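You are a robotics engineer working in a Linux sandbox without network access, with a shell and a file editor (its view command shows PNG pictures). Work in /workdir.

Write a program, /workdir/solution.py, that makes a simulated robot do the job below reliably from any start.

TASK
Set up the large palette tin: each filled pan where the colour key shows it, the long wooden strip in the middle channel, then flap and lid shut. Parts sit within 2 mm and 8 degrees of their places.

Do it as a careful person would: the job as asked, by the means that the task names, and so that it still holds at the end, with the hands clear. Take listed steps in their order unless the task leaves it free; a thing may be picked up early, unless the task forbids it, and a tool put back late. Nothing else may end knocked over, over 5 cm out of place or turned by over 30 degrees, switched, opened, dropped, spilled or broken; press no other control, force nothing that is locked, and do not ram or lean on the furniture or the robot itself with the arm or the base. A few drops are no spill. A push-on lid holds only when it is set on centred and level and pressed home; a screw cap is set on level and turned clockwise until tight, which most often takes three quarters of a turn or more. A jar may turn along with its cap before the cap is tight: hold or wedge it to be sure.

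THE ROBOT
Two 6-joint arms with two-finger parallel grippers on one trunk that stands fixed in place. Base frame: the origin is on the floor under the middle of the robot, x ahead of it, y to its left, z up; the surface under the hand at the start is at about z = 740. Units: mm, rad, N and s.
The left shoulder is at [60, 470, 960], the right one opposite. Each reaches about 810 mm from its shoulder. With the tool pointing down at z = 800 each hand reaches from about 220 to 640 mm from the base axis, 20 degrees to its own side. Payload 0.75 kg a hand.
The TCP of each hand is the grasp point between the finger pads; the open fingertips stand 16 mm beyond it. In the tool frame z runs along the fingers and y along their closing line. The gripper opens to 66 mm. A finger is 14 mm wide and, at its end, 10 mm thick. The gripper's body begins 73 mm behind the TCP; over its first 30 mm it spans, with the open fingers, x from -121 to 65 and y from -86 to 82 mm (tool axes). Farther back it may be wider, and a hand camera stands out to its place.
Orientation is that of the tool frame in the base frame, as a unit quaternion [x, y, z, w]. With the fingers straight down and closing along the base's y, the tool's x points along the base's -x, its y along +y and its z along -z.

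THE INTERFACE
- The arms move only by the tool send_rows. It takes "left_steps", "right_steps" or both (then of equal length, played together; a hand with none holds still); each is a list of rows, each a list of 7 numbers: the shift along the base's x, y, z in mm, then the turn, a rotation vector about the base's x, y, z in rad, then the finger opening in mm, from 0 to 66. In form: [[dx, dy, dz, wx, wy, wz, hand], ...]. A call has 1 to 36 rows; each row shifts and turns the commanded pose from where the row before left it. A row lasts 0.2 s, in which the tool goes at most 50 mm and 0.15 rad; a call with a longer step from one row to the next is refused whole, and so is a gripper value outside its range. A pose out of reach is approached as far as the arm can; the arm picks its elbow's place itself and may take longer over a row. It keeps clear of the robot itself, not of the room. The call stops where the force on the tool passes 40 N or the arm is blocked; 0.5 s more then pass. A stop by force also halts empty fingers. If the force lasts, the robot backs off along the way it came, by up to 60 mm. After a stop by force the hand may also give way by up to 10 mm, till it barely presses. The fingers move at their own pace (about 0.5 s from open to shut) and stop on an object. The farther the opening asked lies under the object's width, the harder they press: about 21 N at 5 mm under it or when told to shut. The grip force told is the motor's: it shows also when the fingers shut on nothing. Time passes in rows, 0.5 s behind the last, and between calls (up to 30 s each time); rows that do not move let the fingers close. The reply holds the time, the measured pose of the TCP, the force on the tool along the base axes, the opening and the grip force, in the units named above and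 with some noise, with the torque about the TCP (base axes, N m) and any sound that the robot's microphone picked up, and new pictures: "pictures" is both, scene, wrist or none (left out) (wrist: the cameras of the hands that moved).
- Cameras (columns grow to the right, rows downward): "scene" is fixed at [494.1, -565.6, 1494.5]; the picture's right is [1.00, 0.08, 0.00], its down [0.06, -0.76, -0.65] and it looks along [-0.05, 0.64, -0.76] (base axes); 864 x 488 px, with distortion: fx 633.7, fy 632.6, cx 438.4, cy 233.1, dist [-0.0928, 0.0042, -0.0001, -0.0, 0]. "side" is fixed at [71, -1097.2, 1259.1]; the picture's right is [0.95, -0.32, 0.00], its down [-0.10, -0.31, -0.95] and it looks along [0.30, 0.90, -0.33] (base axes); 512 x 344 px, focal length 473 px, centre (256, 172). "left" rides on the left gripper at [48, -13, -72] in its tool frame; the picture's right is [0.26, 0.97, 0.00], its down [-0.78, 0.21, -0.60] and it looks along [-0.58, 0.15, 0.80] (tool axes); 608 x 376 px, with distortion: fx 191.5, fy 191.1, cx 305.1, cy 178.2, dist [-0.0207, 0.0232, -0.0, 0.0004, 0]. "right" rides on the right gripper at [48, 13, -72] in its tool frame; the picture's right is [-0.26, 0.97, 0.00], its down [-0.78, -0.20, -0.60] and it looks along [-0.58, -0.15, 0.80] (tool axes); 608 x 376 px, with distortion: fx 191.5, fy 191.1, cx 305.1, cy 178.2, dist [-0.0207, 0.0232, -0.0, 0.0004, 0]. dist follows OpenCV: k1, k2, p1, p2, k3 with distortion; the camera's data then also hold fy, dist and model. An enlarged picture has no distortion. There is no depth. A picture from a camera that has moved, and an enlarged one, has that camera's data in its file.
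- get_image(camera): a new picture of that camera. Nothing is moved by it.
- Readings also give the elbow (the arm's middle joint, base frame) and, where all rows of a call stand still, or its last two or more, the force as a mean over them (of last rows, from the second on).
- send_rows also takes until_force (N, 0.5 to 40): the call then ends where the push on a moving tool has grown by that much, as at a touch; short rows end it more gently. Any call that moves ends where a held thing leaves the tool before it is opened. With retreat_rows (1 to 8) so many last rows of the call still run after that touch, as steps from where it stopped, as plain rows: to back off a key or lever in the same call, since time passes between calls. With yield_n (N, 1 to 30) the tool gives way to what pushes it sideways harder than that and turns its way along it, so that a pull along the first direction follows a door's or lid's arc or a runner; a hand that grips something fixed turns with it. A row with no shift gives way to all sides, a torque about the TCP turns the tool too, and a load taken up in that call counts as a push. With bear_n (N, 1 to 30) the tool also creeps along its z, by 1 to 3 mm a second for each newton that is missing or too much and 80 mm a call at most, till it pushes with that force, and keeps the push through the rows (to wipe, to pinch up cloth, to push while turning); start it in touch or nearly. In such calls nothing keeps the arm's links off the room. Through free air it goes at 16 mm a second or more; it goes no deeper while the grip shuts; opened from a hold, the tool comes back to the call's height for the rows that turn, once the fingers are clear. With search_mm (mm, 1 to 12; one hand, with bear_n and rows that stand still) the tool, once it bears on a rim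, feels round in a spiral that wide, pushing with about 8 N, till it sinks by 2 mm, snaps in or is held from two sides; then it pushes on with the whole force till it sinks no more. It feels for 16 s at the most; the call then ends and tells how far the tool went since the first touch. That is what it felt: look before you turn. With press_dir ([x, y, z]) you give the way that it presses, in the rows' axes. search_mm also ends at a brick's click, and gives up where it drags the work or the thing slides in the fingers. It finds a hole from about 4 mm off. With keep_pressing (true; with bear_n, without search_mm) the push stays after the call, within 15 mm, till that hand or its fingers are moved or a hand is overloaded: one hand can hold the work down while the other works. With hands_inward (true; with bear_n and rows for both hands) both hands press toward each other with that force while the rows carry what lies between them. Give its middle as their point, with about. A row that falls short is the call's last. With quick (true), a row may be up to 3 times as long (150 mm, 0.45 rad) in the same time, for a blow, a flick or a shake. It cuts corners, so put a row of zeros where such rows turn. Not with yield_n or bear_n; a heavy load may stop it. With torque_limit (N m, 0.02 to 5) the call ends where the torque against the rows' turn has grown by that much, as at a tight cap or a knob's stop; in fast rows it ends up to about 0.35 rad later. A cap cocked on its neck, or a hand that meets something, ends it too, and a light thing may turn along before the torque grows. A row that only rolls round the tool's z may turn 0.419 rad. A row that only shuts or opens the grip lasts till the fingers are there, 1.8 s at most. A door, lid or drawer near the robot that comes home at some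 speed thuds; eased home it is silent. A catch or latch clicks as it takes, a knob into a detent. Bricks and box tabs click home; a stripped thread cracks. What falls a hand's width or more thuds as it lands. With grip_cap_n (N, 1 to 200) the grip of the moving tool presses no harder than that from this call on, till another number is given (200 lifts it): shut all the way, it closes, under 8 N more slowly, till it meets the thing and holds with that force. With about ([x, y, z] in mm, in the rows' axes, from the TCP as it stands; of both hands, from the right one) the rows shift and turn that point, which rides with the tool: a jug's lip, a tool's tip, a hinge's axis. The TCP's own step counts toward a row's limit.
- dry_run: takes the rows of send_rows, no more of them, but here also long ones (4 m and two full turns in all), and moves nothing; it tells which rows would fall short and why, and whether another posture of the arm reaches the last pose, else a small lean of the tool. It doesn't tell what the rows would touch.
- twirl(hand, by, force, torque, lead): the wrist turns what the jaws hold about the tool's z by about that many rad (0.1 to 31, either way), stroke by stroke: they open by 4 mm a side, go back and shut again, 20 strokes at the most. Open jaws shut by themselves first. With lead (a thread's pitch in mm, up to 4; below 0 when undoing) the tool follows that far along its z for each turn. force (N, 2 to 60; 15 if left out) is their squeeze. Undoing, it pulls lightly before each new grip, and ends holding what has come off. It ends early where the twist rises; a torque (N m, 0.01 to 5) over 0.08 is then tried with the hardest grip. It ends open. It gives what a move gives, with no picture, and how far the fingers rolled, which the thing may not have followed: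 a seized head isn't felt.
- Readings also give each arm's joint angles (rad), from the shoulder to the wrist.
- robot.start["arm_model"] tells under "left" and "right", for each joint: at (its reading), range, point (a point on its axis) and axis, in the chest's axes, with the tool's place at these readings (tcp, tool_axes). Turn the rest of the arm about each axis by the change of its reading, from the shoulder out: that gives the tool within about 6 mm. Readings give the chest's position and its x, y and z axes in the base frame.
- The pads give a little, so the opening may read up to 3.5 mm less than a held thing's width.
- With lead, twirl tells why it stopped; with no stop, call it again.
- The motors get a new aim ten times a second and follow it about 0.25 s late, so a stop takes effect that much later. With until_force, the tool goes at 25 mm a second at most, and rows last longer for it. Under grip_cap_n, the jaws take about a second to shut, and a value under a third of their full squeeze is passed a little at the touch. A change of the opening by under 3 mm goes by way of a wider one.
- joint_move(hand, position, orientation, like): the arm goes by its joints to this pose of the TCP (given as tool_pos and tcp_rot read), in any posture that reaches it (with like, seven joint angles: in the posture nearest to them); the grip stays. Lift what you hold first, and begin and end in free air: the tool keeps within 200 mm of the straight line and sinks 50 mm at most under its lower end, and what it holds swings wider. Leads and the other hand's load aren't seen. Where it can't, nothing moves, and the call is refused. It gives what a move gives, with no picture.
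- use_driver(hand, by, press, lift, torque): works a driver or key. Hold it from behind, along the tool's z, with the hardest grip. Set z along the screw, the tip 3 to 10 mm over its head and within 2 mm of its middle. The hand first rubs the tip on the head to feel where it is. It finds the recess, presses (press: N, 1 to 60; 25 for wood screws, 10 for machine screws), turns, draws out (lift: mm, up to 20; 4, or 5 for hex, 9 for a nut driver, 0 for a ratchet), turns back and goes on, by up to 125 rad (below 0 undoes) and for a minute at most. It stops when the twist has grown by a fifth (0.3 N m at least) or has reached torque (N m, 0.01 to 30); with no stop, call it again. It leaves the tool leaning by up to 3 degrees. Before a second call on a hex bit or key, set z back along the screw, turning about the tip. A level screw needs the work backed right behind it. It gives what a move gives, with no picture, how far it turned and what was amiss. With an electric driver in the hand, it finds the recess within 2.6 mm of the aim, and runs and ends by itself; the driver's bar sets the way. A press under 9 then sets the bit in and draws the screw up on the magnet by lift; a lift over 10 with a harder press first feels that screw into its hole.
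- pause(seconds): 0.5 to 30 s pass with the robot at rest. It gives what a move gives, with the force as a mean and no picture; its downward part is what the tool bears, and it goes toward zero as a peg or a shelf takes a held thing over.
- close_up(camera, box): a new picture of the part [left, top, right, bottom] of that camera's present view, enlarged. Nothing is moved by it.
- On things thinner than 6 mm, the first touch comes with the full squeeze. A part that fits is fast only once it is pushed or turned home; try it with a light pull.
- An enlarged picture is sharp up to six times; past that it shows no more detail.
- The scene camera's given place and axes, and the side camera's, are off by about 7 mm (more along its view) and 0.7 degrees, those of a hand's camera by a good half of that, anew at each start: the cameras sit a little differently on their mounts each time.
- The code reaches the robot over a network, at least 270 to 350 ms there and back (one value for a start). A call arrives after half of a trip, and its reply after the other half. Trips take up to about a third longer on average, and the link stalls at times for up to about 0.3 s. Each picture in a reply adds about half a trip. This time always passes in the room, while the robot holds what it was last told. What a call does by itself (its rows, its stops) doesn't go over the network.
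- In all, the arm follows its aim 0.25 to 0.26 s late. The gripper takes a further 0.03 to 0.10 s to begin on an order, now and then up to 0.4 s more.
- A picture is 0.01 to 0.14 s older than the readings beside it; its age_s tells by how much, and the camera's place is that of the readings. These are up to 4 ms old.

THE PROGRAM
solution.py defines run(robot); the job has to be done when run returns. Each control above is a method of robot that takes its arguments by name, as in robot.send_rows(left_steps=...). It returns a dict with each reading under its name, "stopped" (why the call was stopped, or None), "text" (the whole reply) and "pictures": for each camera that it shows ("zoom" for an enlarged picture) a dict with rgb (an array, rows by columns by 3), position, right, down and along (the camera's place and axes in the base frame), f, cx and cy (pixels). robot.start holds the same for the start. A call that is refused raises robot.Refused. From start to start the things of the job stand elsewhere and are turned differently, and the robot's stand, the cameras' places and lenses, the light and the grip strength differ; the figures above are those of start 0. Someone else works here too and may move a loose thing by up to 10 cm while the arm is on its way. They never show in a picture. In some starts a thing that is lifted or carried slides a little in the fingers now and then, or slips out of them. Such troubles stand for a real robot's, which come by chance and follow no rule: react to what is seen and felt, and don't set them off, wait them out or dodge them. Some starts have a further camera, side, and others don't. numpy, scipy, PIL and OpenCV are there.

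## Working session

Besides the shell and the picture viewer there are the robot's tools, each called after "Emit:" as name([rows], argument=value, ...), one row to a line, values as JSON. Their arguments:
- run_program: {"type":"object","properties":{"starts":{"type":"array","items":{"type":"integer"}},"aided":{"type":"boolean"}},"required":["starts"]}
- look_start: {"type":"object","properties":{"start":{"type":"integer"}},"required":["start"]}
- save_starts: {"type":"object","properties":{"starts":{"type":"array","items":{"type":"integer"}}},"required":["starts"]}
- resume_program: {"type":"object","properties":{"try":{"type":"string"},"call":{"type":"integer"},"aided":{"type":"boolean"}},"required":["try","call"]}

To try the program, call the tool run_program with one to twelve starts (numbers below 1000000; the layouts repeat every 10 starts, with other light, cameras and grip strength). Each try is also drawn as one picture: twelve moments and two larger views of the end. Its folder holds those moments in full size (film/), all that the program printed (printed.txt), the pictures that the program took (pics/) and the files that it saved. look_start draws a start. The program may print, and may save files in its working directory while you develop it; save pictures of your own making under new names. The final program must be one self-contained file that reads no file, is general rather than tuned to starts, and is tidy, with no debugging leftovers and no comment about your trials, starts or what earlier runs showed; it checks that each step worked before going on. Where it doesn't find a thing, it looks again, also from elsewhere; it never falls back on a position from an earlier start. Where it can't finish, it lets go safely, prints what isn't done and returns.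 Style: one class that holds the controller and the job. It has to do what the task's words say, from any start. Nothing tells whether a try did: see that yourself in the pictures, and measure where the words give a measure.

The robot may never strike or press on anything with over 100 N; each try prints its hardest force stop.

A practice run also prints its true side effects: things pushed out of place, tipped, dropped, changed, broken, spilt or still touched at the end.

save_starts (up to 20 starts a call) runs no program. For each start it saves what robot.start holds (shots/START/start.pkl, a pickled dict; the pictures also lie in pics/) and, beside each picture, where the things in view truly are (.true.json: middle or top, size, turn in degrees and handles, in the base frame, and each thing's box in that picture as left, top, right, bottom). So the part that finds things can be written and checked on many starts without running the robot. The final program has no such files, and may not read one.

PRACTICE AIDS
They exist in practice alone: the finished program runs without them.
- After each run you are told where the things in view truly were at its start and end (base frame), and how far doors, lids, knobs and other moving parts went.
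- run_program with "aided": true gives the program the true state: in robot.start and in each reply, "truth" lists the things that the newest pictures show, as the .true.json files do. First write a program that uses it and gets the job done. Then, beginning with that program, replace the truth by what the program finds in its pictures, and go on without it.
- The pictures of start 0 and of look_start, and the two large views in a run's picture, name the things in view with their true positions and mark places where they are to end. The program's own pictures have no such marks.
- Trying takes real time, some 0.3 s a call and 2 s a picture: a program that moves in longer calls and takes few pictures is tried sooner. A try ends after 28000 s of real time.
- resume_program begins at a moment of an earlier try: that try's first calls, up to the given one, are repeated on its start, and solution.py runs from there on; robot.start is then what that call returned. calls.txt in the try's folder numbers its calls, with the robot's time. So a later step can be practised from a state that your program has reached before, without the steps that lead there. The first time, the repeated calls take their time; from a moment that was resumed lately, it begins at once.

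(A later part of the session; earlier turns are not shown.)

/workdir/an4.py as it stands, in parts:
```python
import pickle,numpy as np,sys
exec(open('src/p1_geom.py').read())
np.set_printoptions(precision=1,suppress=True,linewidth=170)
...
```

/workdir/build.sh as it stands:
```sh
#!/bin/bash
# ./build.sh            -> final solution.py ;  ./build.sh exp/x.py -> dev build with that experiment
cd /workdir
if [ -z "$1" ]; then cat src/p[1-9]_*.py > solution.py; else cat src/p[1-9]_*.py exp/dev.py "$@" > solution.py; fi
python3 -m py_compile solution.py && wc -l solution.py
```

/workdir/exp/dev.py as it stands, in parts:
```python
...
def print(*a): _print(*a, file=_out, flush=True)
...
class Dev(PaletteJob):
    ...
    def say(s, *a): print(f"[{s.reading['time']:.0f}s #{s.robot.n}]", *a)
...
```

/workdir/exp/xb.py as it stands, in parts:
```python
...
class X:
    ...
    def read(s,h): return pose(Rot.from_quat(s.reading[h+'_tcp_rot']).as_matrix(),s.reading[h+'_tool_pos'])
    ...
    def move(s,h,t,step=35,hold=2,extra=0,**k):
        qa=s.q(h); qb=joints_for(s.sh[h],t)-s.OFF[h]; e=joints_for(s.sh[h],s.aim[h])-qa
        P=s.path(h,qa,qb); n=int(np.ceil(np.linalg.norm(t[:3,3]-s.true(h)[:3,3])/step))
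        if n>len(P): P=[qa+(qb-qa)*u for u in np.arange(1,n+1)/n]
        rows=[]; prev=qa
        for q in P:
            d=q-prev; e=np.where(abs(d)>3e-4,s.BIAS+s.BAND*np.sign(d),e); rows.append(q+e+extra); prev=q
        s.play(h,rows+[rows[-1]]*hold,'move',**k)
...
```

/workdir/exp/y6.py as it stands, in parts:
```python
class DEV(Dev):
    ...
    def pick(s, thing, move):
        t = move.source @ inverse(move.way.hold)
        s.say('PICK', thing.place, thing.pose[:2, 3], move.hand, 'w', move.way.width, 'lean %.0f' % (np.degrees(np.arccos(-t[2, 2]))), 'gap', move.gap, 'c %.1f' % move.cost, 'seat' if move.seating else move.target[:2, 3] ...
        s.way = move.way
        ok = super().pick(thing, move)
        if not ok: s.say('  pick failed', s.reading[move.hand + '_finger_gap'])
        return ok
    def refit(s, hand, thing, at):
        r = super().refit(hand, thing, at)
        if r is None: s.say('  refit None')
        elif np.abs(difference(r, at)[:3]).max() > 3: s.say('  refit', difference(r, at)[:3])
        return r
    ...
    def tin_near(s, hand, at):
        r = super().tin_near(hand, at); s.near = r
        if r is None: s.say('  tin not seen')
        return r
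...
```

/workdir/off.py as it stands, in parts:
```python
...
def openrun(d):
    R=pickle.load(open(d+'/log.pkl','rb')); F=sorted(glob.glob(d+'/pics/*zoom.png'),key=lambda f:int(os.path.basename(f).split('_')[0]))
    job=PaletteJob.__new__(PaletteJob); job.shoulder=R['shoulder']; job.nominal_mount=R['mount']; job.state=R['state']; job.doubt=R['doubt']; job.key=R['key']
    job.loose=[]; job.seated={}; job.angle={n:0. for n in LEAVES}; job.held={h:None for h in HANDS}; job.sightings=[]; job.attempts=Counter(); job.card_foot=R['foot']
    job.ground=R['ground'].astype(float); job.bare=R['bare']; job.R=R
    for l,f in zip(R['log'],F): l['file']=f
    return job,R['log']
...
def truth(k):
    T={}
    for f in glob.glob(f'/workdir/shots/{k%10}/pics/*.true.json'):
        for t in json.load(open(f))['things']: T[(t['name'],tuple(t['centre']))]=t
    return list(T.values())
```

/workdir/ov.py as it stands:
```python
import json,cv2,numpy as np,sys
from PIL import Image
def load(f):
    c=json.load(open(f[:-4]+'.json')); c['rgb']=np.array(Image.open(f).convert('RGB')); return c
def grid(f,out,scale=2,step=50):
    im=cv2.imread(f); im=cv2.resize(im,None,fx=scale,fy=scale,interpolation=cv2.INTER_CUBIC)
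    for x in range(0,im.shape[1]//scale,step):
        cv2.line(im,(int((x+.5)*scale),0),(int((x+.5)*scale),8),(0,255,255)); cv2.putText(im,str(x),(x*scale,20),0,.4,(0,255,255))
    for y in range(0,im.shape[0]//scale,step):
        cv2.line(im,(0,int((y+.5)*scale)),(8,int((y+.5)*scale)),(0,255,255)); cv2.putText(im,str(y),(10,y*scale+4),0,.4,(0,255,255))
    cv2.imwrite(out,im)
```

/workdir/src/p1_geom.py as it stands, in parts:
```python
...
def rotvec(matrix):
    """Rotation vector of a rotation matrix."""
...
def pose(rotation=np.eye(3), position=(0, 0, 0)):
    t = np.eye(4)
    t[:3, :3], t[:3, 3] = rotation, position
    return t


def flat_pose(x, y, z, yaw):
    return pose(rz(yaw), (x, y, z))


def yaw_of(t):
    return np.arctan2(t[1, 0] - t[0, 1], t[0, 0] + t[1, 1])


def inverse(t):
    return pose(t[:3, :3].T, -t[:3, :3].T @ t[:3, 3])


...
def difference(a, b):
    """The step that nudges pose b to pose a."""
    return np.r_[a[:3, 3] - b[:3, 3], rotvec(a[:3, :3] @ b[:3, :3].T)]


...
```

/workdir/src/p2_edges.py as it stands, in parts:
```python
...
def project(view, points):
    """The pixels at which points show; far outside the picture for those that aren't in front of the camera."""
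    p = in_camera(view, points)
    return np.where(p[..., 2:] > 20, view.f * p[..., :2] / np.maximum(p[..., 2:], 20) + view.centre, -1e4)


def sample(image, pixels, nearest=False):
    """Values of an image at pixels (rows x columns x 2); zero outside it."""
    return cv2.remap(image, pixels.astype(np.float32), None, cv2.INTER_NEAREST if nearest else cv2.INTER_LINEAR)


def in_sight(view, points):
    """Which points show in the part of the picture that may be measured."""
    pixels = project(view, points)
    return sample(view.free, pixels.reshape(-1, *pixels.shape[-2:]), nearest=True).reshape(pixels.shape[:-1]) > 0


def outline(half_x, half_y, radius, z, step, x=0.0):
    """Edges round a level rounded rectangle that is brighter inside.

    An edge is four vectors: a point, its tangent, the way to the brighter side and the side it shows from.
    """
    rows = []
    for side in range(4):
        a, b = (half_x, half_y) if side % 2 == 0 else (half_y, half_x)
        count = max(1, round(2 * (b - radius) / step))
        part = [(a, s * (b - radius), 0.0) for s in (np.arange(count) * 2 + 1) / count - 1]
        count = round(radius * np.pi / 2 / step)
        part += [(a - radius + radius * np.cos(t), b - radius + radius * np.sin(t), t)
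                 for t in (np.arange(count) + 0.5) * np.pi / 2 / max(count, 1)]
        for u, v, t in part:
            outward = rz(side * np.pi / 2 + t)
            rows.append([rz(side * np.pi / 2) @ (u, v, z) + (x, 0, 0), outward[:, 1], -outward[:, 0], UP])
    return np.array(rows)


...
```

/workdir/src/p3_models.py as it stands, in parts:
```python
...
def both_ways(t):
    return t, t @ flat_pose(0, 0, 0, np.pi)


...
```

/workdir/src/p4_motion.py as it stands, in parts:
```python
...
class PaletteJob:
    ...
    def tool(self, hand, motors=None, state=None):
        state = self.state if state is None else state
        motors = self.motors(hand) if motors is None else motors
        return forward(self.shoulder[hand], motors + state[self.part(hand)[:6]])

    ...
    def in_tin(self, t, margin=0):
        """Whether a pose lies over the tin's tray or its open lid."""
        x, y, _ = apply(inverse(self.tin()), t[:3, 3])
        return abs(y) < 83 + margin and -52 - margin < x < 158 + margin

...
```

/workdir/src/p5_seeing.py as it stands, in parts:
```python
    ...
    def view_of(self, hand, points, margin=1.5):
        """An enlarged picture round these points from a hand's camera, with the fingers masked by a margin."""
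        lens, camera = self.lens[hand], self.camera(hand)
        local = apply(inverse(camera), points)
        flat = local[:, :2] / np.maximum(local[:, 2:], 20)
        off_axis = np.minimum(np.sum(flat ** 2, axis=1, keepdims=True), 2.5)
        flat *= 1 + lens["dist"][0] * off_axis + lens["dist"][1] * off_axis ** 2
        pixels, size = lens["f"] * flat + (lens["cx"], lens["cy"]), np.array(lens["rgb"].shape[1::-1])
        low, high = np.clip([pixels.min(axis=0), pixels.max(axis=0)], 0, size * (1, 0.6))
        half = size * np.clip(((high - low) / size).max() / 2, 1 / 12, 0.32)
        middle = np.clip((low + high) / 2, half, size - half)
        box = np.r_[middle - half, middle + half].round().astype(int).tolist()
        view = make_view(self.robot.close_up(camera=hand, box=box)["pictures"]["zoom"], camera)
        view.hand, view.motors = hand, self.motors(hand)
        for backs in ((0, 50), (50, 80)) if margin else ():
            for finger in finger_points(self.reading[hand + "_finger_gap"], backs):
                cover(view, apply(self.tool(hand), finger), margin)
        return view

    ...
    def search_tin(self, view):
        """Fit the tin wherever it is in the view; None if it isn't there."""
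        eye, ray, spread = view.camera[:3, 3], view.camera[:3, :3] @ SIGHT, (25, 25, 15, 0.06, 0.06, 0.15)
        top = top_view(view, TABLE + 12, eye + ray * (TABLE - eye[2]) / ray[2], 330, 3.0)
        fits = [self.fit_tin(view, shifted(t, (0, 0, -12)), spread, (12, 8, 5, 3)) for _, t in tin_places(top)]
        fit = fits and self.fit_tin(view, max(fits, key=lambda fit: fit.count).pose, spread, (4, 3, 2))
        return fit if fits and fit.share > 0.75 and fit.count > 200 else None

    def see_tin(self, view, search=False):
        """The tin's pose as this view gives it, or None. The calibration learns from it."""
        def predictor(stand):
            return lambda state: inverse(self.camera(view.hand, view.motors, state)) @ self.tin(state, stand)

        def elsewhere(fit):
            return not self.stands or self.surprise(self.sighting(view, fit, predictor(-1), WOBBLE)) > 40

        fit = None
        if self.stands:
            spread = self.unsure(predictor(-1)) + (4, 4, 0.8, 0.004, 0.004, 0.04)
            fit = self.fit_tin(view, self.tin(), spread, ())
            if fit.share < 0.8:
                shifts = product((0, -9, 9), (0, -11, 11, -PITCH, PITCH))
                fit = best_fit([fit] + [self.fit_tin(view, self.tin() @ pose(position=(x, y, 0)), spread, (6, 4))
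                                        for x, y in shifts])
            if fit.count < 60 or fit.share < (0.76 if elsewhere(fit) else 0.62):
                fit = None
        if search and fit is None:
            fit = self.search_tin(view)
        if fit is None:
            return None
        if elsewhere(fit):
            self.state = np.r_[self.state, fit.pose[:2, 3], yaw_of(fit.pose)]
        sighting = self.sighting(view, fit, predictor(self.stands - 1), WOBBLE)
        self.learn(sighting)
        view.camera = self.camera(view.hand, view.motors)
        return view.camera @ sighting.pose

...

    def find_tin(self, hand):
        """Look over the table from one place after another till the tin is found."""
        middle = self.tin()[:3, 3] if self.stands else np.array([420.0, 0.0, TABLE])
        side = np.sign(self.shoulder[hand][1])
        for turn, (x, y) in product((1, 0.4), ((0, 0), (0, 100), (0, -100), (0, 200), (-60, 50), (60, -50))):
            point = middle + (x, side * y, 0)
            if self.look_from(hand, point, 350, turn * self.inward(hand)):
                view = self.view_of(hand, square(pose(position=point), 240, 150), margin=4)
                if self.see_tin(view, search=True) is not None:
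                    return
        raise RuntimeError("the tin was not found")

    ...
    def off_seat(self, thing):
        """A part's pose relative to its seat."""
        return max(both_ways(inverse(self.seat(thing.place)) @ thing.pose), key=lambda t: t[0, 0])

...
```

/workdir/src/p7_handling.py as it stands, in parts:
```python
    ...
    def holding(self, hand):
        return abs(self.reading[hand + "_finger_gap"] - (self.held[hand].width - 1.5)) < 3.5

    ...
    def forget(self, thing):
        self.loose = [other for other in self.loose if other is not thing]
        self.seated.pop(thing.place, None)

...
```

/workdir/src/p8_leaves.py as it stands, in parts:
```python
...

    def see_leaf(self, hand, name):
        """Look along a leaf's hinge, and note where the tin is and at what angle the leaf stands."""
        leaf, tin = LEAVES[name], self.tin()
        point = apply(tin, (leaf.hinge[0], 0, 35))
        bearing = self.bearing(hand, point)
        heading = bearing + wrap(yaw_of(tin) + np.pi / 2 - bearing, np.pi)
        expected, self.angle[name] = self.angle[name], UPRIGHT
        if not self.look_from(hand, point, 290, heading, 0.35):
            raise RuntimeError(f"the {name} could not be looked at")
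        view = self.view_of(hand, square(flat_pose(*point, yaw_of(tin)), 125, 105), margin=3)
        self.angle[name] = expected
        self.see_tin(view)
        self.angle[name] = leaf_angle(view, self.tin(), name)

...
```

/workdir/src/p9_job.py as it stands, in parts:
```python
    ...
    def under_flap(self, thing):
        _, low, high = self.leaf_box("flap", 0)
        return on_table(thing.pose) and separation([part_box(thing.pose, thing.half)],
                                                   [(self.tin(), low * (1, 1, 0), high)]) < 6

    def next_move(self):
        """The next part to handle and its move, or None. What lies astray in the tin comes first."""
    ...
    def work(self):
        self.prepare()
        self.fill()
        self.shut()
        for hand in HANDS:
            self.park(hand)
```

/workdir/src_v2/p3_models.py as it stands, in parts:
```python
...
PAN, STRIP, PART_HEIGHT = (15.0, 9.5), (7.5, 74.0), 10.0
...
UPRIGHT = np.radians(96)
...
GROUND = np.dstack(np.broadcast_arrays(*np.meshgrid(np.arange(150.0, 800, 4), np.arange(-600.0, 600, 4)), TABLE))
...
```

```bash
cd /workdir; python3 - <<'E'
p='src/p5_seeing.py'; s=open(p).read()
s=s.replace('''        if search and fit is None:
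            fit = self.search_tin(view)
''','''        if search and (fit is None or elsewhere(fit)):
            fit = self.search_tin(view)
''')
open(p,'w').write(s)
E
cat > t30.py <<'E'
exec(open('off.py').read())
import time
def fake(k,turn=0):
    job,L=openrun('runs/015_start0'); T=truth(k); job.state=np.zeros(27)
    tin=[t for t in T if t['name']=='large palette tin'][0]; job.state[24:]=*tin['centre'][:2],np.radians(tin['yaw']+90)
    job.card_foot={3:660,8:634}.get(k,626); job.loose=[]
    for t in T:
        if 'pan' in t['name'] or 'strip' in t['name']:
            job.loose.append(SimpleNamespace(pose=flat_pose(*t['centre'][:2],740,np.radians(t['yaw']+90)),half=PAN if 'pan' in t['name'] else STRIP,place='strip'))
    x,y=GROUND[...,0],GROUND[...,1]-tin['centre'][1]; job.bare=(x>215)&(x<job.card_foot)&(y<220)&(y>-215)
    job.key={i:0 for i in range(14)}
    return job
def show(m):
    if m is None: return 'None'
    if not hasattr(m,'way'): return f"DRAG {m.hand[0]} c{m.cost:.1f} {(m.last-m.first)[:2,3].round()}"
    return f"{m.hand[0]}{m.cost:.1f}/{m.way.lean}/{m.way.width:.0f}"+('' if m.seating else f'->{m.target[:2,3].round().astype(int)}')
def do(job,t,m):
    job.attempts.update((t.place,m.name))
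    if not hasattr(m,'way'): t.pose=m.last@inverse(m.first)@t.pose; t.pose=flat_pose(*t.pose[:2,3],740,yaw_of(t.pose))
    elif m.seating: job.forget(t); job.seated[t.place]=t
    else: t.pose=m.target
if __name__=='__main__':
  for k in map(int,sys.argv[1:]):
    job=fake(k); rng=np.random.default_rng(k); pl=list(rng.permutation(14)); t00=time.time(); out=[]
    for t in job.loose:
        if t.half==PAN: t.place=int(pl.pop())
    while job.loose:
        c=job.next_move()
        if c is None:
            job.angle['flap']=UPRIGHT; any_=False
            for _ in range(12):
                covered=[t for t in job.loose if job.under_flap(t)]
                moves=((t,plan(t)) for plan in (job.relay_move,job.freeing_move) for t in covered)
                c=next((p for p in moves if p[1] is not None),None)
                if c is None: break
                do(job,*c); any_=True; out.append('FLAP '+show(c[1]))
            job.angle['flap']=0.
            if not any_: out.append('STUCK '+str([t.pose[:2,3].tolist() for t in job.loose])); break
            continue
        t,m=c; out.append(('S ' if t.half==STRIP else '')+show(m)); do(job,t,m)
        if len(out)>40: break
    print(k,f'{time.time()-t00:.0f}s',len(out),' '.join(out),flush=True)
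E
(timeout 550 python3 t30.py 0 1 2 3 4 > /tmp/a.txt 2>&1 &  timeout 550 python3 t30.py 5 6 7 8 9 > /tmp/b.txt 2>&1; wait); cat /tmp/a.txt /tmp/b.txt
```

```text
0 20s 17 r0.6/-14/19 r1.7/0/19 r0.3/-7/19 r2.4/-20/19 r0.2/0/19 r1.5/-14/19 r2.2/14/30 l2.6/26/19 r2.7/20/30 r2.8/-20/30 l1.2/-7/19->[246   8] r1.1/-7/19 FLAP r2.3/-7/19->[246  -8] FLAP r1.5/-7/19->[246 -56] r1.9/-20/19 r1.4/-14/19 STUCK [[444.0, 67.0]]
1 19s 17 r1.4/-20/19 r1.7/0/19 r0.3/-7/19 r2.4/14/30 r2.4/14/30 r1.5/-20/19 r1.7/0/19 l2.9/26/19 r3.0/26/30 l5.1/26/30 l1.1/0/19->[262   8] r1.1/-7/19 FLAP l1.1/0/19->[262   8] FLAP r1.1/7/19->[262 -40] r1.1/0/19 r1.1/0/19 STUCK [[490.0, 68.0]]
2 12s 17 r0.2/0/19 r0.2/0/19 r0.2/0/19 r1.9/0/30 r1.1/0/19 r1.1/0/19 r1.7/-7/19 r1.6/-14/19 r2.4/-7/30 r1.1/-7/19 r1.7/0/30 r3.2/26/30 r3.8/-14/19 DRAG l c5.6 [-60.  25.] l2.5/26/19->[326  -8] r1.1/0/19 S r1.7/-20/15
3 41s 20 r0.9/-14/19 r0.6/0/19 r0.2/0/19 r2.5/0/30 r2.0/-14/19 r0.9/-20/19 r1.1/0/19 r2.0/14/30 r1.1/-7/19 r2.7/26/19 l0.5/-7/19->[342   8] r0.2/0/19 l1.7/20/19->[342   8] r1.1/0/19 l3.2/32/30->[342   8] r1.1/0/19 r5.2/26/30->[278  -8] r1.1/0/19 S l6.3/32/15->[278  -8] S r1.1/0/15
4 15s 19 r2.2/-14/30 r0.2/0/19 l1.8/-20/19 r1.1/0/19 r1.7/0/19 r1.7/0/19 l2.1/26/19 r1.1/-7/19 r1.1/-7/19 r1.2/-7/19 DRAG r c0.6 [-21. -21.] r2.7/20/19 DRAG r c5.6 [  0. -90.] r2.4/20/19 FLAP r2.4/14/30->[246  -8] FLAP r3.2/26/30->[246  56] r2.0/-14/30 l2.0/-7/30 S l2.2/-20/15
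5 19s 18 l2.1/-14/30 r0.2/0/19 r1.7/0/19 r0.9/-14/19 l1.8/-20/19 l0.3/-7/19 r2.2/-20/19 r1.7/-20/19 l1.7/-20/19 r2.7/-20/30 r4.5/14/30 l2.1/14/30->[246   8] r1.8/-7/30 r1.9/-7/19->[246  -8] l1.8/-7/19 FLAP r1.8/-7/19->[246  -8] l1.7/-7/19 S l1.7/-20/15
6 21s 18 l0.2/0/19 l1.9/-7/19 l0.4/-7/19 l1.0/20/19 l1.1/0/19 l1.1/0/19 r2.2/26/19 l2.8/-20/19 l2.9/26/19 r3.0/-20/30 r5.0/26/30 r1.5/-7/19->[246  -8] l1.1/-7/19 FLAP l1.9/0/30->[262   8] FLAP r1.2/7/19->[310 -56] l2.0/-7/30 l1.1/7/19 S l1.1/-7/15
7 6s 14 l1.8/-20/19 r1.5/20/19 r0.2/0/19 r0.7/-14/19 l2.0/-20/19 r1.7/0/19 l1.1/0/19 l1.9/-20/19 r1.7/-7/19 r2.7/20/30 r3.0/26/30 r3.2/26/30 r3.5/26/30 STUCK [[493.0, 128.0]]
8 17s 17 l0.6/-14/19 r0.7/-14/19 r0.3/7/19 r2.2/0/30 r1.7/0/19 r2.0/-7/19 r1.9/20/19 r0.5/-7/19 r2.1/-14/19 r2.2/14/30 l3.6/-20/19 r12.5/43/19->[278  -8] r1.7/0/19 DRAG l c5.3 [-42.  17.] l3.6/26/19 FLAP l1.6/7/15->[294   8] STUCK [[294.0, 8.0]]
9 15s 15 r1.9/7/19 r2.5/14/30 r0.7/-14/19 r0.2/0/19 r1.1/0/19 r1.1/-7/19 r1.7/0/19 l2.9/20/30 l3.0/26/30 l3.6/26/30 DRAG r c5.3 [  0. -90.] r3.0/-20/30 FLAP l1.5/-7/30->[262  72] r1.4/-14/19 STUCK [[507.0, 70.0]]
```

```bash
cd /workdir; sed -i 's/^    while job.loose:$/    job.key={t.place:0 for t in job.loose if t.half==PAN}\n    while job.loose:/' t30.py
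(timeout 550 python3 t30.py 0 1 7 > /tmp/a.txt 2>&1 &  timeout 550 python3 t30.py 8 9 > /tmp/b.txt 2>&1; wait); cat /tmp/a.txt /tmp/b.txt | awk '{print $1,$2,$3,$(NF-3),$(NF-2),$(NF-1),$NF}'
cat > exp/y7.py <<'E'


def d6(d): return f"{d[:3, 3]} {rotvec(d) * 57.3}"


class DEV(Dev):
    SHOTS = True
    def carry_out(s, thing, move):
        if hasattr(move, 'way'):
            s.way = move.way
            s.say('MOVE', thing.place, thing.pose[:3, 3], move.hand, 'w', move.way.width, 'lean', move.way.lean, 'gap', move.gap, 'c %.1f' % move.cost, 'seat' if move.seating else move.target[:2, 3])
        else:
            s.say('DRAG', thing.place, thing.pose[:3, 3], move.name, 'c %.1f' % move.cost, (move.last - move.first)[:3, 3])
        super().carry_out(thing, move)
    def pick(s, thing, move):
        ok = super().pick(thing, move)
        if not ok: s.say('  pick failed', s.reading[move.hand + '_finger_gap'])
        return ok
    def refit(s, hand, thing, at):
        r = super().refit(hand, thing, at)
        if r is None: s.say('  refit None')
        elif np.abs(difference(r, at)[:3]).max() > 3: s.say('  refit', difference(r, at)[:3])
        return r
    def settle(s, *a, **k):
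        ok = super().settle(*a, **k)
        if not ok: s.say('  settle failed')
        return ok
    def travel(s, hand, end):
        ok = super().travel(hand, end)
        if not ok: s.say('  travel failed', end[:3, 3])
        return ok
    def check_hold(s, hand):
        old = s.held[hand].hold; super().check_hold(hand); d = inverse(old) @ s.held[hand].hold
        if old is s.held[hand].hold: s.say('  hold unseen')
        elif np.abs(d[:3, 3]).max() > 0.7 or np.abs(rotvec(d)).max() > 0.04: s.say('  hold', d6(d))
    def tin_near(s, hand, place):
        r = super().tin_near(hand, place); s.near = r
        if r is None: s.say('  tin not seen')
        return r
    def see_tin(s, view, search=False):
        n, old = s.stands, s.stands and s.tin(); r = super().see_tin(view, search)
        if s.stands != n: s.say('  NEW STAND', s.state[-3:] * (1, 1, 57.3), n and difference(s.tin(), old)[:2])
        return r
    def find_tin(s, hand):
        s.say('  find_tin', hand); super().find_tin(hand)
    def let_go(s, hand, opening):
        th = s.held[hand]
        if opening < 10:
            d = inverse((s.tin() if s.near is None else s.near) @ SEATS[th.place]) @ s.tool(hand) @ th.hold; d = min(both_ways(d), key=lambda t: -t[0, 0])
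            s.say('  release', d6(d))
        super().let_go(hand, opening)
    def put_aside(s, hand):
        s.say('  PUT ASIDE', s.holding(hand)); super().put_aside(hand)
    def locate(s, hand, thing, point):
        r = super().locate(hand, thing, point)
        s.say('  locate', thing.place, r, 'SEATED' if thing.place in s.seated else r and (d6(s.off_seat(thing)) if s.in_tin(thing.pose) else thing.pose[:3, 3]))
        return r
    def survey(s, *a, **k):
        super().survey(*a, **k); s.say('SURVEY', len(s.loose), [t.place for t in s.loose], 'foot', s.card_foot, 'dt', [t.place is not None and t.half == PAN and round(float(np.linalg.norm(t.tint - s.key[t.place]))) for t in s.loose])
    def play(s, plan, gaps):
        s.say('LEAF', plan.hand, 'c %.1f' % plan.cost, {k: v if k == 'name' else np.round(v, 2).tolist() for k, v in vars(plan.way).items()}, difference(s.tool(plan.hand), s.tin() @ plan.steps[0][1])[:3], s.reading[plan.hand + '_finger_gap'])
        r = super().play(plan, gaps); s.shot(); return r
    def see_leaf(s, hand, name):
        super().see_leaf(hand, name); s.say('  see_leaf', name, '%.0f' % np.degrees(s.angle[name])); s.shot()
    def all_sit(s):
        n = len(s.seated); r = super().all_sit()
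        if n == 15: s.say('ALL_SIT', r); s.shot()
        return r
    def shot(s):
        if s.SHOTS:
            r = s.robot.close_up(camera='scene', box=[250, 90, 630, 370]); s.say('   shot', [(t['name'][-4:], t.get('now'), t['centre']) for t in r.get('truth') or [] if 'tin' in t['name']])
    def experiment(s):
        s.work(); s.shot(); s.say('DONE')
E
./build.sh exp/y7.py
```

```text
0 22s 17 r1.9/-20/19 r1.4/-14/19 S l2.4/-20/15
1 20s 17 r1.1/0/19 r1.1/0/19 S l2.4/-20/15
7 5s 14 r3.2/26/30 r3.5/26/30 S l1.4/-14/15
8 12s 17 l3.2/14/15->[294 8] S r1.1/-7/15
9 17s 15 72] r1.4/-14/19 S l2.1/-20/15
2041 solution.py
```

Emit:
run_program(starts=[0], aided=true)

```text
start 0: the program ran to its end; ended at 533 s after 235 calls; force stops 0; side effects: none; picture: runs/022_start0/film.png
truly, at the start (base frame, mm): large palette tin middle [434.0, -51.0, 748.0], turned -89.0 degrees; filled pan middle [250.0, 48.0, 745.0], turned 48.0 degrees; filled pan middle [331.0, -127.0, 745.0], turned 157.0 degrees; filled pan middle [441.0, 114.0, 745.0], turned -149.0 degrees; filled pan middle [284.0, -80.0, 745.0], turned 42.0 degrees; filled pan middle [522.0, -162.0, 745.0], turned -85.0 degrees; filled pan middle [285.0, -204.0, 745.0], turned 85.0 degrees; filled pan middle [269.0, 125.0, 745.0], turned -70.0 degrees; filled pan middle [323.0, 79.0, 745.0], turned -160.0 degrees; filled pan middle [460.0, -169.0, 745.0], turned -65.0 degrees; filled pan middle [433.0, -227.0, 745.0], turned 94.0 degrees; filled pan middle [580.0, -189.0, 745.0], turned 66.0 degrees; filled pan middle [380.0, -179.0, 745.0], turned -61.0 degrees; filled pan middle [563.0, 106.0, 745.0], turned 106.0 degrees; long wooden strip middle [444.0, 67.0, 745.0], turned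 3.0 degrees; large tin flap middle [337.0, -54.0, 757.0], turned to 180.0 degrees (shut 0.0, open 180.0)
truly, at the end (base frame, mm): large palette tin middle [434.0, -57.0, 748.0], turned -89.0 degrees; filled pan middle [250.0, 48.0, 745.0], turned 48.0 degrees; filled pan middle [331.0, -127.0, 745.0], turned 157.0 degrees; filled pan middle [441.0, 114.0, 745.0], turned -149.0 degrees; filled pan middle [284.0, -80.0, 745.0], turned 42.0 degrees; filled pan middle [460.0, -78.0, 748.0], turned -88.0 degrees; filled pan middle [460.0, -100.0, 748.0], turned 92.0 degrees; filled pan middle [269.0, 125.0, 745.0], turned -70.0 degrees; filled pan middle [408.0, -14.0, 748.0], turned 91.0 degrees; filled pan middle [409.0, -35.0, 748.0], turned 91.0 degrees; filled pan middle [409.0, -58.0, 748.0], turned 92.0 degrees; filled pan middle [410.0, -79.0, 748.0], turned -89.0 degrees; filled pan middle [410.0, -101.0, 748.0], turned -88.0 degrees; filled pan middle [563.0, 106.0, 745.0], turned 106.0 degrees; long wooden strip middle [444.0, 67.0, 745.0], turned 3.0 degrees; large tin flap middle [337.0, -59.0, 757.0], turned to 180.0 degrees (shut 0.0, open 180.0)
truly, parts that move: large tin flap turns from 0 (shut) to 180 (open) degrees: 180 at the start, 180 to 180 on the way, 180 at the end; large tin lid turns from 0 (shut) to 180 (open) degrees: 180 at the start, 180 to 180 on the way, 180 at the end
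EXC
```

```bash
cd /workdir; cat runs/022_start0/dev.txt | cut -c1-200
```

```text
[4s #2]   find_tin left
[8s #4]   NEW STAND [411.6 -55.9   0.8] 0
[32s #15]   find_tin right
[71s #31]   find_tin right
[115s #50] SURVEY 12 [10, 12, 3, 5, 2, 11, 4, 7, 1, 0, 9, 6] foot 622.0 dt [6, 7, 5, 2, 3, 6, 2, 8, 12, 6, 9, 3]
[115s #50] MOVE 12 [ 279.4 -203.1  740. ] right w 19.0 lean 0 gap 31.0 c 0.3 seat
[146s #64]   release [-0.5 -0.2  2.8] [ 0.3 -0.2  0.2]
[158s #70]   locate 12 True SEATED
[158s #70] MOVE 3 [ 428.3 -225.   740. ] right w 19.0 lean 0 gap 31.0 c 0.2 seat
[176s #79]   hold [ 0.3  0.2 -1.9] [ 0.3 -1.1  0.1]
[190s #86]   release [-1.7 -0.1  3.3] [-0.5  1.2 -0.2]
[202s #92]   locate 3 True SEATED
[202s #92] MOVE 5 [ 375.  -177.8  740. ] right w 19.0 lean 0 gap 31.0 c 0.2 seat
[219s #101]   hold [ 0.8  0.1 -0.6] [ 0.1 -0.3 -0.1]
[242s #111]   release [ 0.  -0.2  1.8] [ 0.1 -0.3 -0. ]
[253s #117]   locate 5 True SEATED
[253s #117] MOVE 2 [ 454.8 -167.5  740. ] right w 19.0 lean 0 gap 31.0 c 1.1 seat
[280s #130]   hold [-0.2 -0.1 -1.4] [-0.5  1.3  0.4]
[284s #131]   release [-0.7 -1.   5.1] [ 0.2 -1.4  0.4]
[298s #137]   locate 2 True SEATED
[298s #137] MOVE 11 [ 516.2 -160.1  740. ] right w 19.0 lean 7 gap 31.0 c 1.1 seat
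[316s #146]   hold [ 0.1 -0.  -1.1] [-1.1 -0.1 -0.4]
[328s #152]   release [-0.4 -0.6  6.2] [-0.1  0.4 -0.1]
[335s #156]   NEW STAND [428.5 -53.3   1.4] [ 0.1 -4.3]
[340s #158]   locate 11 True SEATED
[340s #158] MOVE 4 [ 573.4 -186.5  740. ] right w 19.0 lean -14 gap 31.0 c 1.4 seat
[347s #160]   refit None
[347s #160]   pick failed 30.8
[358s #164]   locate 4 False False
[358s #164]   find_tin right
[407s #183] SURVEY 6 [4, 7, 1, 0, 9, 6] foot 622.0 dt [4, 8, 4, 6, 9, 3]
[407s #183] MOVE 4 [ 477.  -202.6  740. ] right w 19.0 lean 0 gap 31.0 c 1.1 seat
[441s #195]   hold [-0.2  0.3 -0.7] [ 0.5 -1.  -0.1]
[451s #200]   release [-0.4  0.1  7.2] [ 0.3  0.1 -0.3]
[462s #206]   locate 4 True SEATED
[462s #206] MOVE 7 [243.8  48.9 740. ] left w 30.0 lean -20 gap 42.0 c 2.3 seat
[472s #209]   pick failed 42.2
[482s #213]   locate 7 True [243.1  48.8 740. ]
[482s #213] MOVE 1 [316.4  79.5 740. ] left w 19.0 lean -14 gap 31.0 c 1.5 seat
[509s #224]   hold [ 1.   0.2 -0.1] [ 1.2 -1.1  0. ]
[519s #229]   release [0.5 0.9 7.8] [0.7 0.1 0. ]
^^^^^
  File "solution.py", line 1982, in carry_out
    super().carry_out(thing, move)
    ~~~~~~~~~~~~~~~~~^^^^^^^^^^^^^
  File "solution.py", line 1835, in carry_out
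    self.follow_up(move.hand, thing)
    ~~~~~~~~~~~~~~^^^^^^^^^^^^^^^^^^
  File "solution.py", line 1840, in follow_up
    if not self.locate(hand, thing, thing.pose[:3, 3]):
           ~~~~~~~~~~~^^^^^^^^^^^^^^^^^^^^^^^^^^^^^^^^
  File "solution.py", line 2023, in locate
    r = super().locate(hand, thing, point)
  File "solution.py", line 1307, in locate
    fits.append(fit_part(views, thing.half, guess @ pose(position=(0, 0, -PART_HEIGHT)),
                ~~~~~~~~^^^^^^^^^^^^^^^^^^^^^^^^^^^^^^^^^^^^^^^^^^^^^^^^^^^^^^^^^^^^^^^^
                         (3, 3, 3, 0.2, 0.2, 0.15), (3, 2, 1, 0.5), boxes))
                         ^^^^^^^^^^^^^^^^^^^^^^^^^^^^^^^^^^^^^^^^^^^^^^^^^
  File "solution.py", line 641, in fit_part
    return fit_pose(views, lambda eye: showing(PART_EDGES[half], eye, near), guess, spread, reaches,
                    "pale" if half == PAN else "warm")
  File "solution.py", line 291, in fit_pose
    edges = edges[in_sight(view, apply(t, edges[:, 0]))]
                  ~~~~~~~~^^^^^^^^^^^^^^^^^^^^^^^^^^^^^
  File "solution.py", line 184, in in_sight
    return sample(view.free, pixels.reshape(-1, *pixels.shape[-2:]), nearest=True).reshape(pixels.shape[:-1]) > 0
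                             ~~~~~~~~~~~~~~^^^^^^^^^^^^^^^^^^^^^^^^
ValueError: cannot reshape array of size 0 into shape (0,2)
```

```bash
cd /workdir; cat > tt.py <<'E'
# tin's true place over the views of a dev run
import pickle,glob,sys
for d in sorted(glob.glob('/workdir/runs/'+sys.argv[1]+'*')):
    L=pickle.load(open(d+'/log.pkl','rb'))['log']; last=None; out=[]
    for l in L:
        t=[t for t in l['truth'] or [] if t['name']=='large palette tin']
        if t:
            c=(t[0]['centre'][0],t[0]['centre'][1],t[0]['yaw'])
            if c!=last: out.append(f"#{prev if last else 0}-{l['n']} {c}")
            last=c; prev=l['n']
    print(d[-12:],' '.join(out))
E
python3 tt.py 022; sed -n '146,158p' runs/022_start0/calls.txt | cut -c1-220
```

```text
s/022_start0 #0-4 (434.0, -51.0, -89.0) #151-156 (434.0, -56.0, -89.0) #228-233 (434.0, -57.0, -89.0)
146 316.9 s close_up
147 319.7 s send_rows
148 322.2 s send_rows
149 324.7 s send_rows
150 325.1 s close_up
151 326.1 s close_up
152 328.3 s send_rows
153 329.7 s send_rows
154 332.4 s send_rows
155 335.3 s send_rows
156 335.6 s close_up
157 339.5 s send_rows
158 339.9 s close_up
```

```bash
cd /workdir; python3 - <<'E'
p='src/p1_geom.py'; s=open(p).read()
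print(open('src/p2_edges.py').read()[:100])
import glob
for p in glob.glob('src/*.py'):
    s=open(p).read()
    if 'def in_sight' in s:
        old=s[s.index("    pixels = project(view, points)\n    return sample(view.free"):s.index("def outline(")]
        new='''    pixels = project(view, points)
    if not pixels.size:
        return np.zeros(0, bool)
    return sample(view.free, pixels.reshape(-1, *pixels.shape[-2:]), nearest=True).reshape(pixels.shape[:-1]) > 0


'''
        open(p,'w').write(s.replace(old,new)); print('fixed',p)
E
./build.sh exp/y7.py
```

```text
def make_view(picture, camera):
    """An enlarged (distortion-free) picture from a camera at this
fixed src/p2_edges.py
2043 solution.py
```

Emit:
run_program(starts=[10,11,12], aided=true)

```text
start 10: the program ran to its end; ended at 1217 s after 501 calls; force stops 0; side effects: none; picture: runs/023_start10/film.png
truly, at the start (base frame, mm): large palette tin middle [434.0, -51.0, 748.0], turned -89.0 degrees; filled pan middle [250.0, 48.0, 745.0], turned 48.0 degrees; filled pan middle [331.0, -127.0, 745.0], turned 157.0 degrees; filled pan middle [441.0, 114.0, 745.0], turned -149.0 degrees; filled pan middle [284.0, -80.0, 745.0], turned 42.0 degrees; filled pan middle [522.0, -162.0, 745.0], turned -85.0 degrees; filled pan middle [285.0, -205.0, 745.0], turned 85.0 degrees; filled pan middle [305.0, -4.0, 745.0], turned -85.0 degrees; filled pan middle [269.0, 125.0, 745.0], turned -70.0 degrees; filled pan middle [323.0, 78.0, 745.0], turned -160.0 degrees; filled pan middle [460.0, -169.0, 745.0], turned -65.0 degrees; filled pan middle [433.0, -227.0, 745.0], turned 94.0 degrees; filled pan middle [580.0, -189.0, 745.0], turned 66.0 degrees; filled pan middle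 [380.0, -179.0, 745.0], turned -61.0 degrees; filled pan middle [563.0, 106.0, 745.0], turned 106.0 degrees; long wooden strip middle [444.0, 67.0, 745.0], turned 3.0 degrees
truly, at the end (base frame, mm): large palette tin middle [456.0, -53.0, 748.0], turned -88.0 degrees; filled pan middle [478.0, 13.0, 748.0], turned -88.0 degrees; filled pan middle [334.0, -110.0, 745.0], turned 157.0 degrees; filled pan middle [480.0, -30.0, 748.0], turned -87.0 degrees; filled pan middle [284.0, -80.0, 745.0], turned 42.0 degrees; filled pan middle [481.0, -73.0, 748.0], turned -88.0 degrees; filled pan middle [483.0, -95.0, 748.0], turned 92.0 degrees; filled pan middle [305.0, -4.0, 745.0], turned -85.0 degrees; filled pan middle [428.0, 11.0, 748.0], turned 92.0 degrees; filled pan middle [429.0, -10.0, 748.0], turned 92.0 degrees; filled pan middle [429.0, -32.0, 748.0], turned 92.0 degrees; filled pan middle [430.0, -54.0, 748.0], turned 92.0 degrees; filled pan middle [432.0, -75.0, 748.0], turned 92.0 degrees; filled pan middle [432.0, -97.0, 748.0], turned -88.0 degrees; filled pan middle [433.0, -118.0, 748.0], turned -88.0 degrees; long wooden strip middle [446.0, 65.0, 745.0], turned 4.0 degrees
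EXC

start 11: the program ran to its end; ended at 816 s after 359 calls; force stops 0; side effects: none; picture: runs/023_start11/film.png
truly, at the start (base frame, mm): large palette tin middle [441.0, -44.0, 748.0], turned -92.0 degrees; filled pan middle [294.0, 110.0, 745.0], turned 21.0 degrees; filled pan middle [405.0, -226.0, 745.0], turned -54.0 degrees; filled pan middle [351.0, 126.0, 745.0], turned 15.0 degrees; filled pan middle [245.0, -230.0, 745.0], turned 121.0 degrees; filled pan middle [552.0, -144.0, 745.0], turned -86.0 degrees; filled pan middle [511.0, -221.0, 745.0], turned -52.0 degrees; filled pan middle [268.0, -1.0, 745.0], turned -105.0 degrees; filled pan middle [320.0, 36.0, 745.0], turned -84.0 degrees; filled pan middle [305.0, -95.0, 745.0], turned 161.0 degrees; filled pan middle [390.0, -164.0, 745.0], turned -177.0 degrees; filled pan middle [520.0, 145.0, 745.0], turned 134.0 degrees; filled pan middle [338.0, -154.0, 745.0], turned 113.0 degrees; filled pan middle [452.0, 112.0, 745.0], turned 77.0 degrees; long wooden strip middle [490.0, 68.0, 745.0], turned -3.0 degrees; thumb nut middle [295.0, -297.0, 746.0], turned -90.0 degrees
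truly, at the end (base frame, mm): large palette tin middle [447.0, -55.0, 748.0], turned -85.0 degrees; filled pan middle [467.0, 12.0, 748.0], turned 95.0 degrees; filled pan middle [469.0, -10.0, 748.0], turned 95.0 degrees; filled pan middle [470.0, -31.0, 748.0], turned 95.0 degrees; filled pan middle [472.0, -52.0, 748.0], turned -85.0 degrees; filled pan middle [474.0, -74.0, 748.0], turned -85.0 degrees; filled pan middle [476.0, -96.0, 748.0], turned 95.0 degrees; filled pan middle [416.0, 7.0, 748.0], turned 94.0 degrees; filled pan middle [318.0, 22.0, 745.0], turned -98.0 degrees; filled pan middle [305.0, -95.0, 745.0], turned 161.0 degrees; filled pan middle [422.0, -58.0, 748.0], turned -85.0 degrees; filled pan middle [424.0, -79.0, 748.0], turned 94.0 degrees; filled pan middle [426.0, -100.0, 748.0], turned 95.0 degrees; filled pan middle [428.0, -122.0, 748.0], turned 95.0 degrees; long wooden strip middle [490.0, 68.0, 745.0], turned -3.0 degrees; large tin flap middle [351.0, -63.0, 757.0], turned to 180.0 degrees (shut 0.0, open 180.0)
truly, parts that move: large tin flap turns from 0 (shut) to 180 (open) degrees: 180 at the start, 180 to 180 on the way, 180 at the end; large tin lid turns from 0 (shut) to 180 (open) degrees: 180 at the start, 180 to 180 on the way, 180 at the end
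EXC

start 12: the program ran to its end; ended at 1806 s after 754 calls; force stops 0; side effects: none; picture: runs/023_start12/film.png
truly, at the start (base frame, mm): large palette tin middle [424.0, -168.0, 748.0], turned -89.0 degrees; filled pan middle [344.0, -22.0, 745.0], turned 112.0 degrees; filled pan middle [370.0, -296.0, 745.0], turned -70.0 degrees; filled pan middle [277.0, 28.0, 745.0], turned 69.0 degrees; filled pan middle [303.0, -272.0, 745.0], turned -88.0 degrees; filled pan middle [459.0, -327.0, 745.0], turned -68.0 degrees; filled pan middle [570.0, -327.0, 745.0], turned 132.0 degrees; filled pan middle [247.0, -24.0, 745.0], turned -73.0 degrees; filled pan middle [391.0, 34.0, 745.0], turned 9.0 degrees; filled pan middle [591.0, -279.0, 745.0], turned 180.0 degrees; filled pan middle [310.0, -323.0, 745.0], turned -91.0 degrees; filled pan middle [259.0, -226.0, 745.0], turned 137.0 degrees; filled pan middle [475.0, 42.0, 745.0], turned -135.0 degrees; filled pan middle [540.0, -274.0, 745.0], turned 102.0 degrees; filled pan middle [586.0, 7.0, 745.0], turned 8.0 degrees; long wooden strip middle [495.0, -44.0, 745.0], turned 5.0 degrees
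truly, at the end (base frame, mm): large palette tin middle [431.0, -155.0, 748.0], turned -86.0 degrees; filled pan middle [452.0, -90.0, 748.0], turned 94.0 degrees; filled pan middle [454.0, -111.0, 748.0], turned -86.0 degrees; filled pan middle [455.0, -133.0, 748.0], turned 94.0 degrees; filled pan middle [457.0, -154.0, 748.0], turned -87.0 degrees; filled pan middle [458.0, -176.0, 748.0], turned -87.0 degrees; filled pan middle [460.0, -197.0, 748.0], turned 93.0 degrees; filled pan middle [461.0, -219.0, 748.0], turned 94.0 degrees; filled pan middle [402.0, -92.0, 748.0], turned 94.0 degrees; filled pan middle [404.0, -114.0, 748.0], turned 93.0 degrees; filled pan middle [405.0, -135.0, 748.0], turned -86.0 degrees; filled pan middle [407.0, -157.0, 748.0], turned 94.0 degrees; filled pan middle [408.0, -179.0, 748.0], turned -86.0 degrees; filled pan middle [409.0, -200.0, 748.0], turned 94.0 degrees; filled pan middle [411.0, -222.0, 748.0], turned 94.0 degrees; long wooden strip middle [432.0, -156.0, 748.0], turned -86.0 degrees
EXC
```

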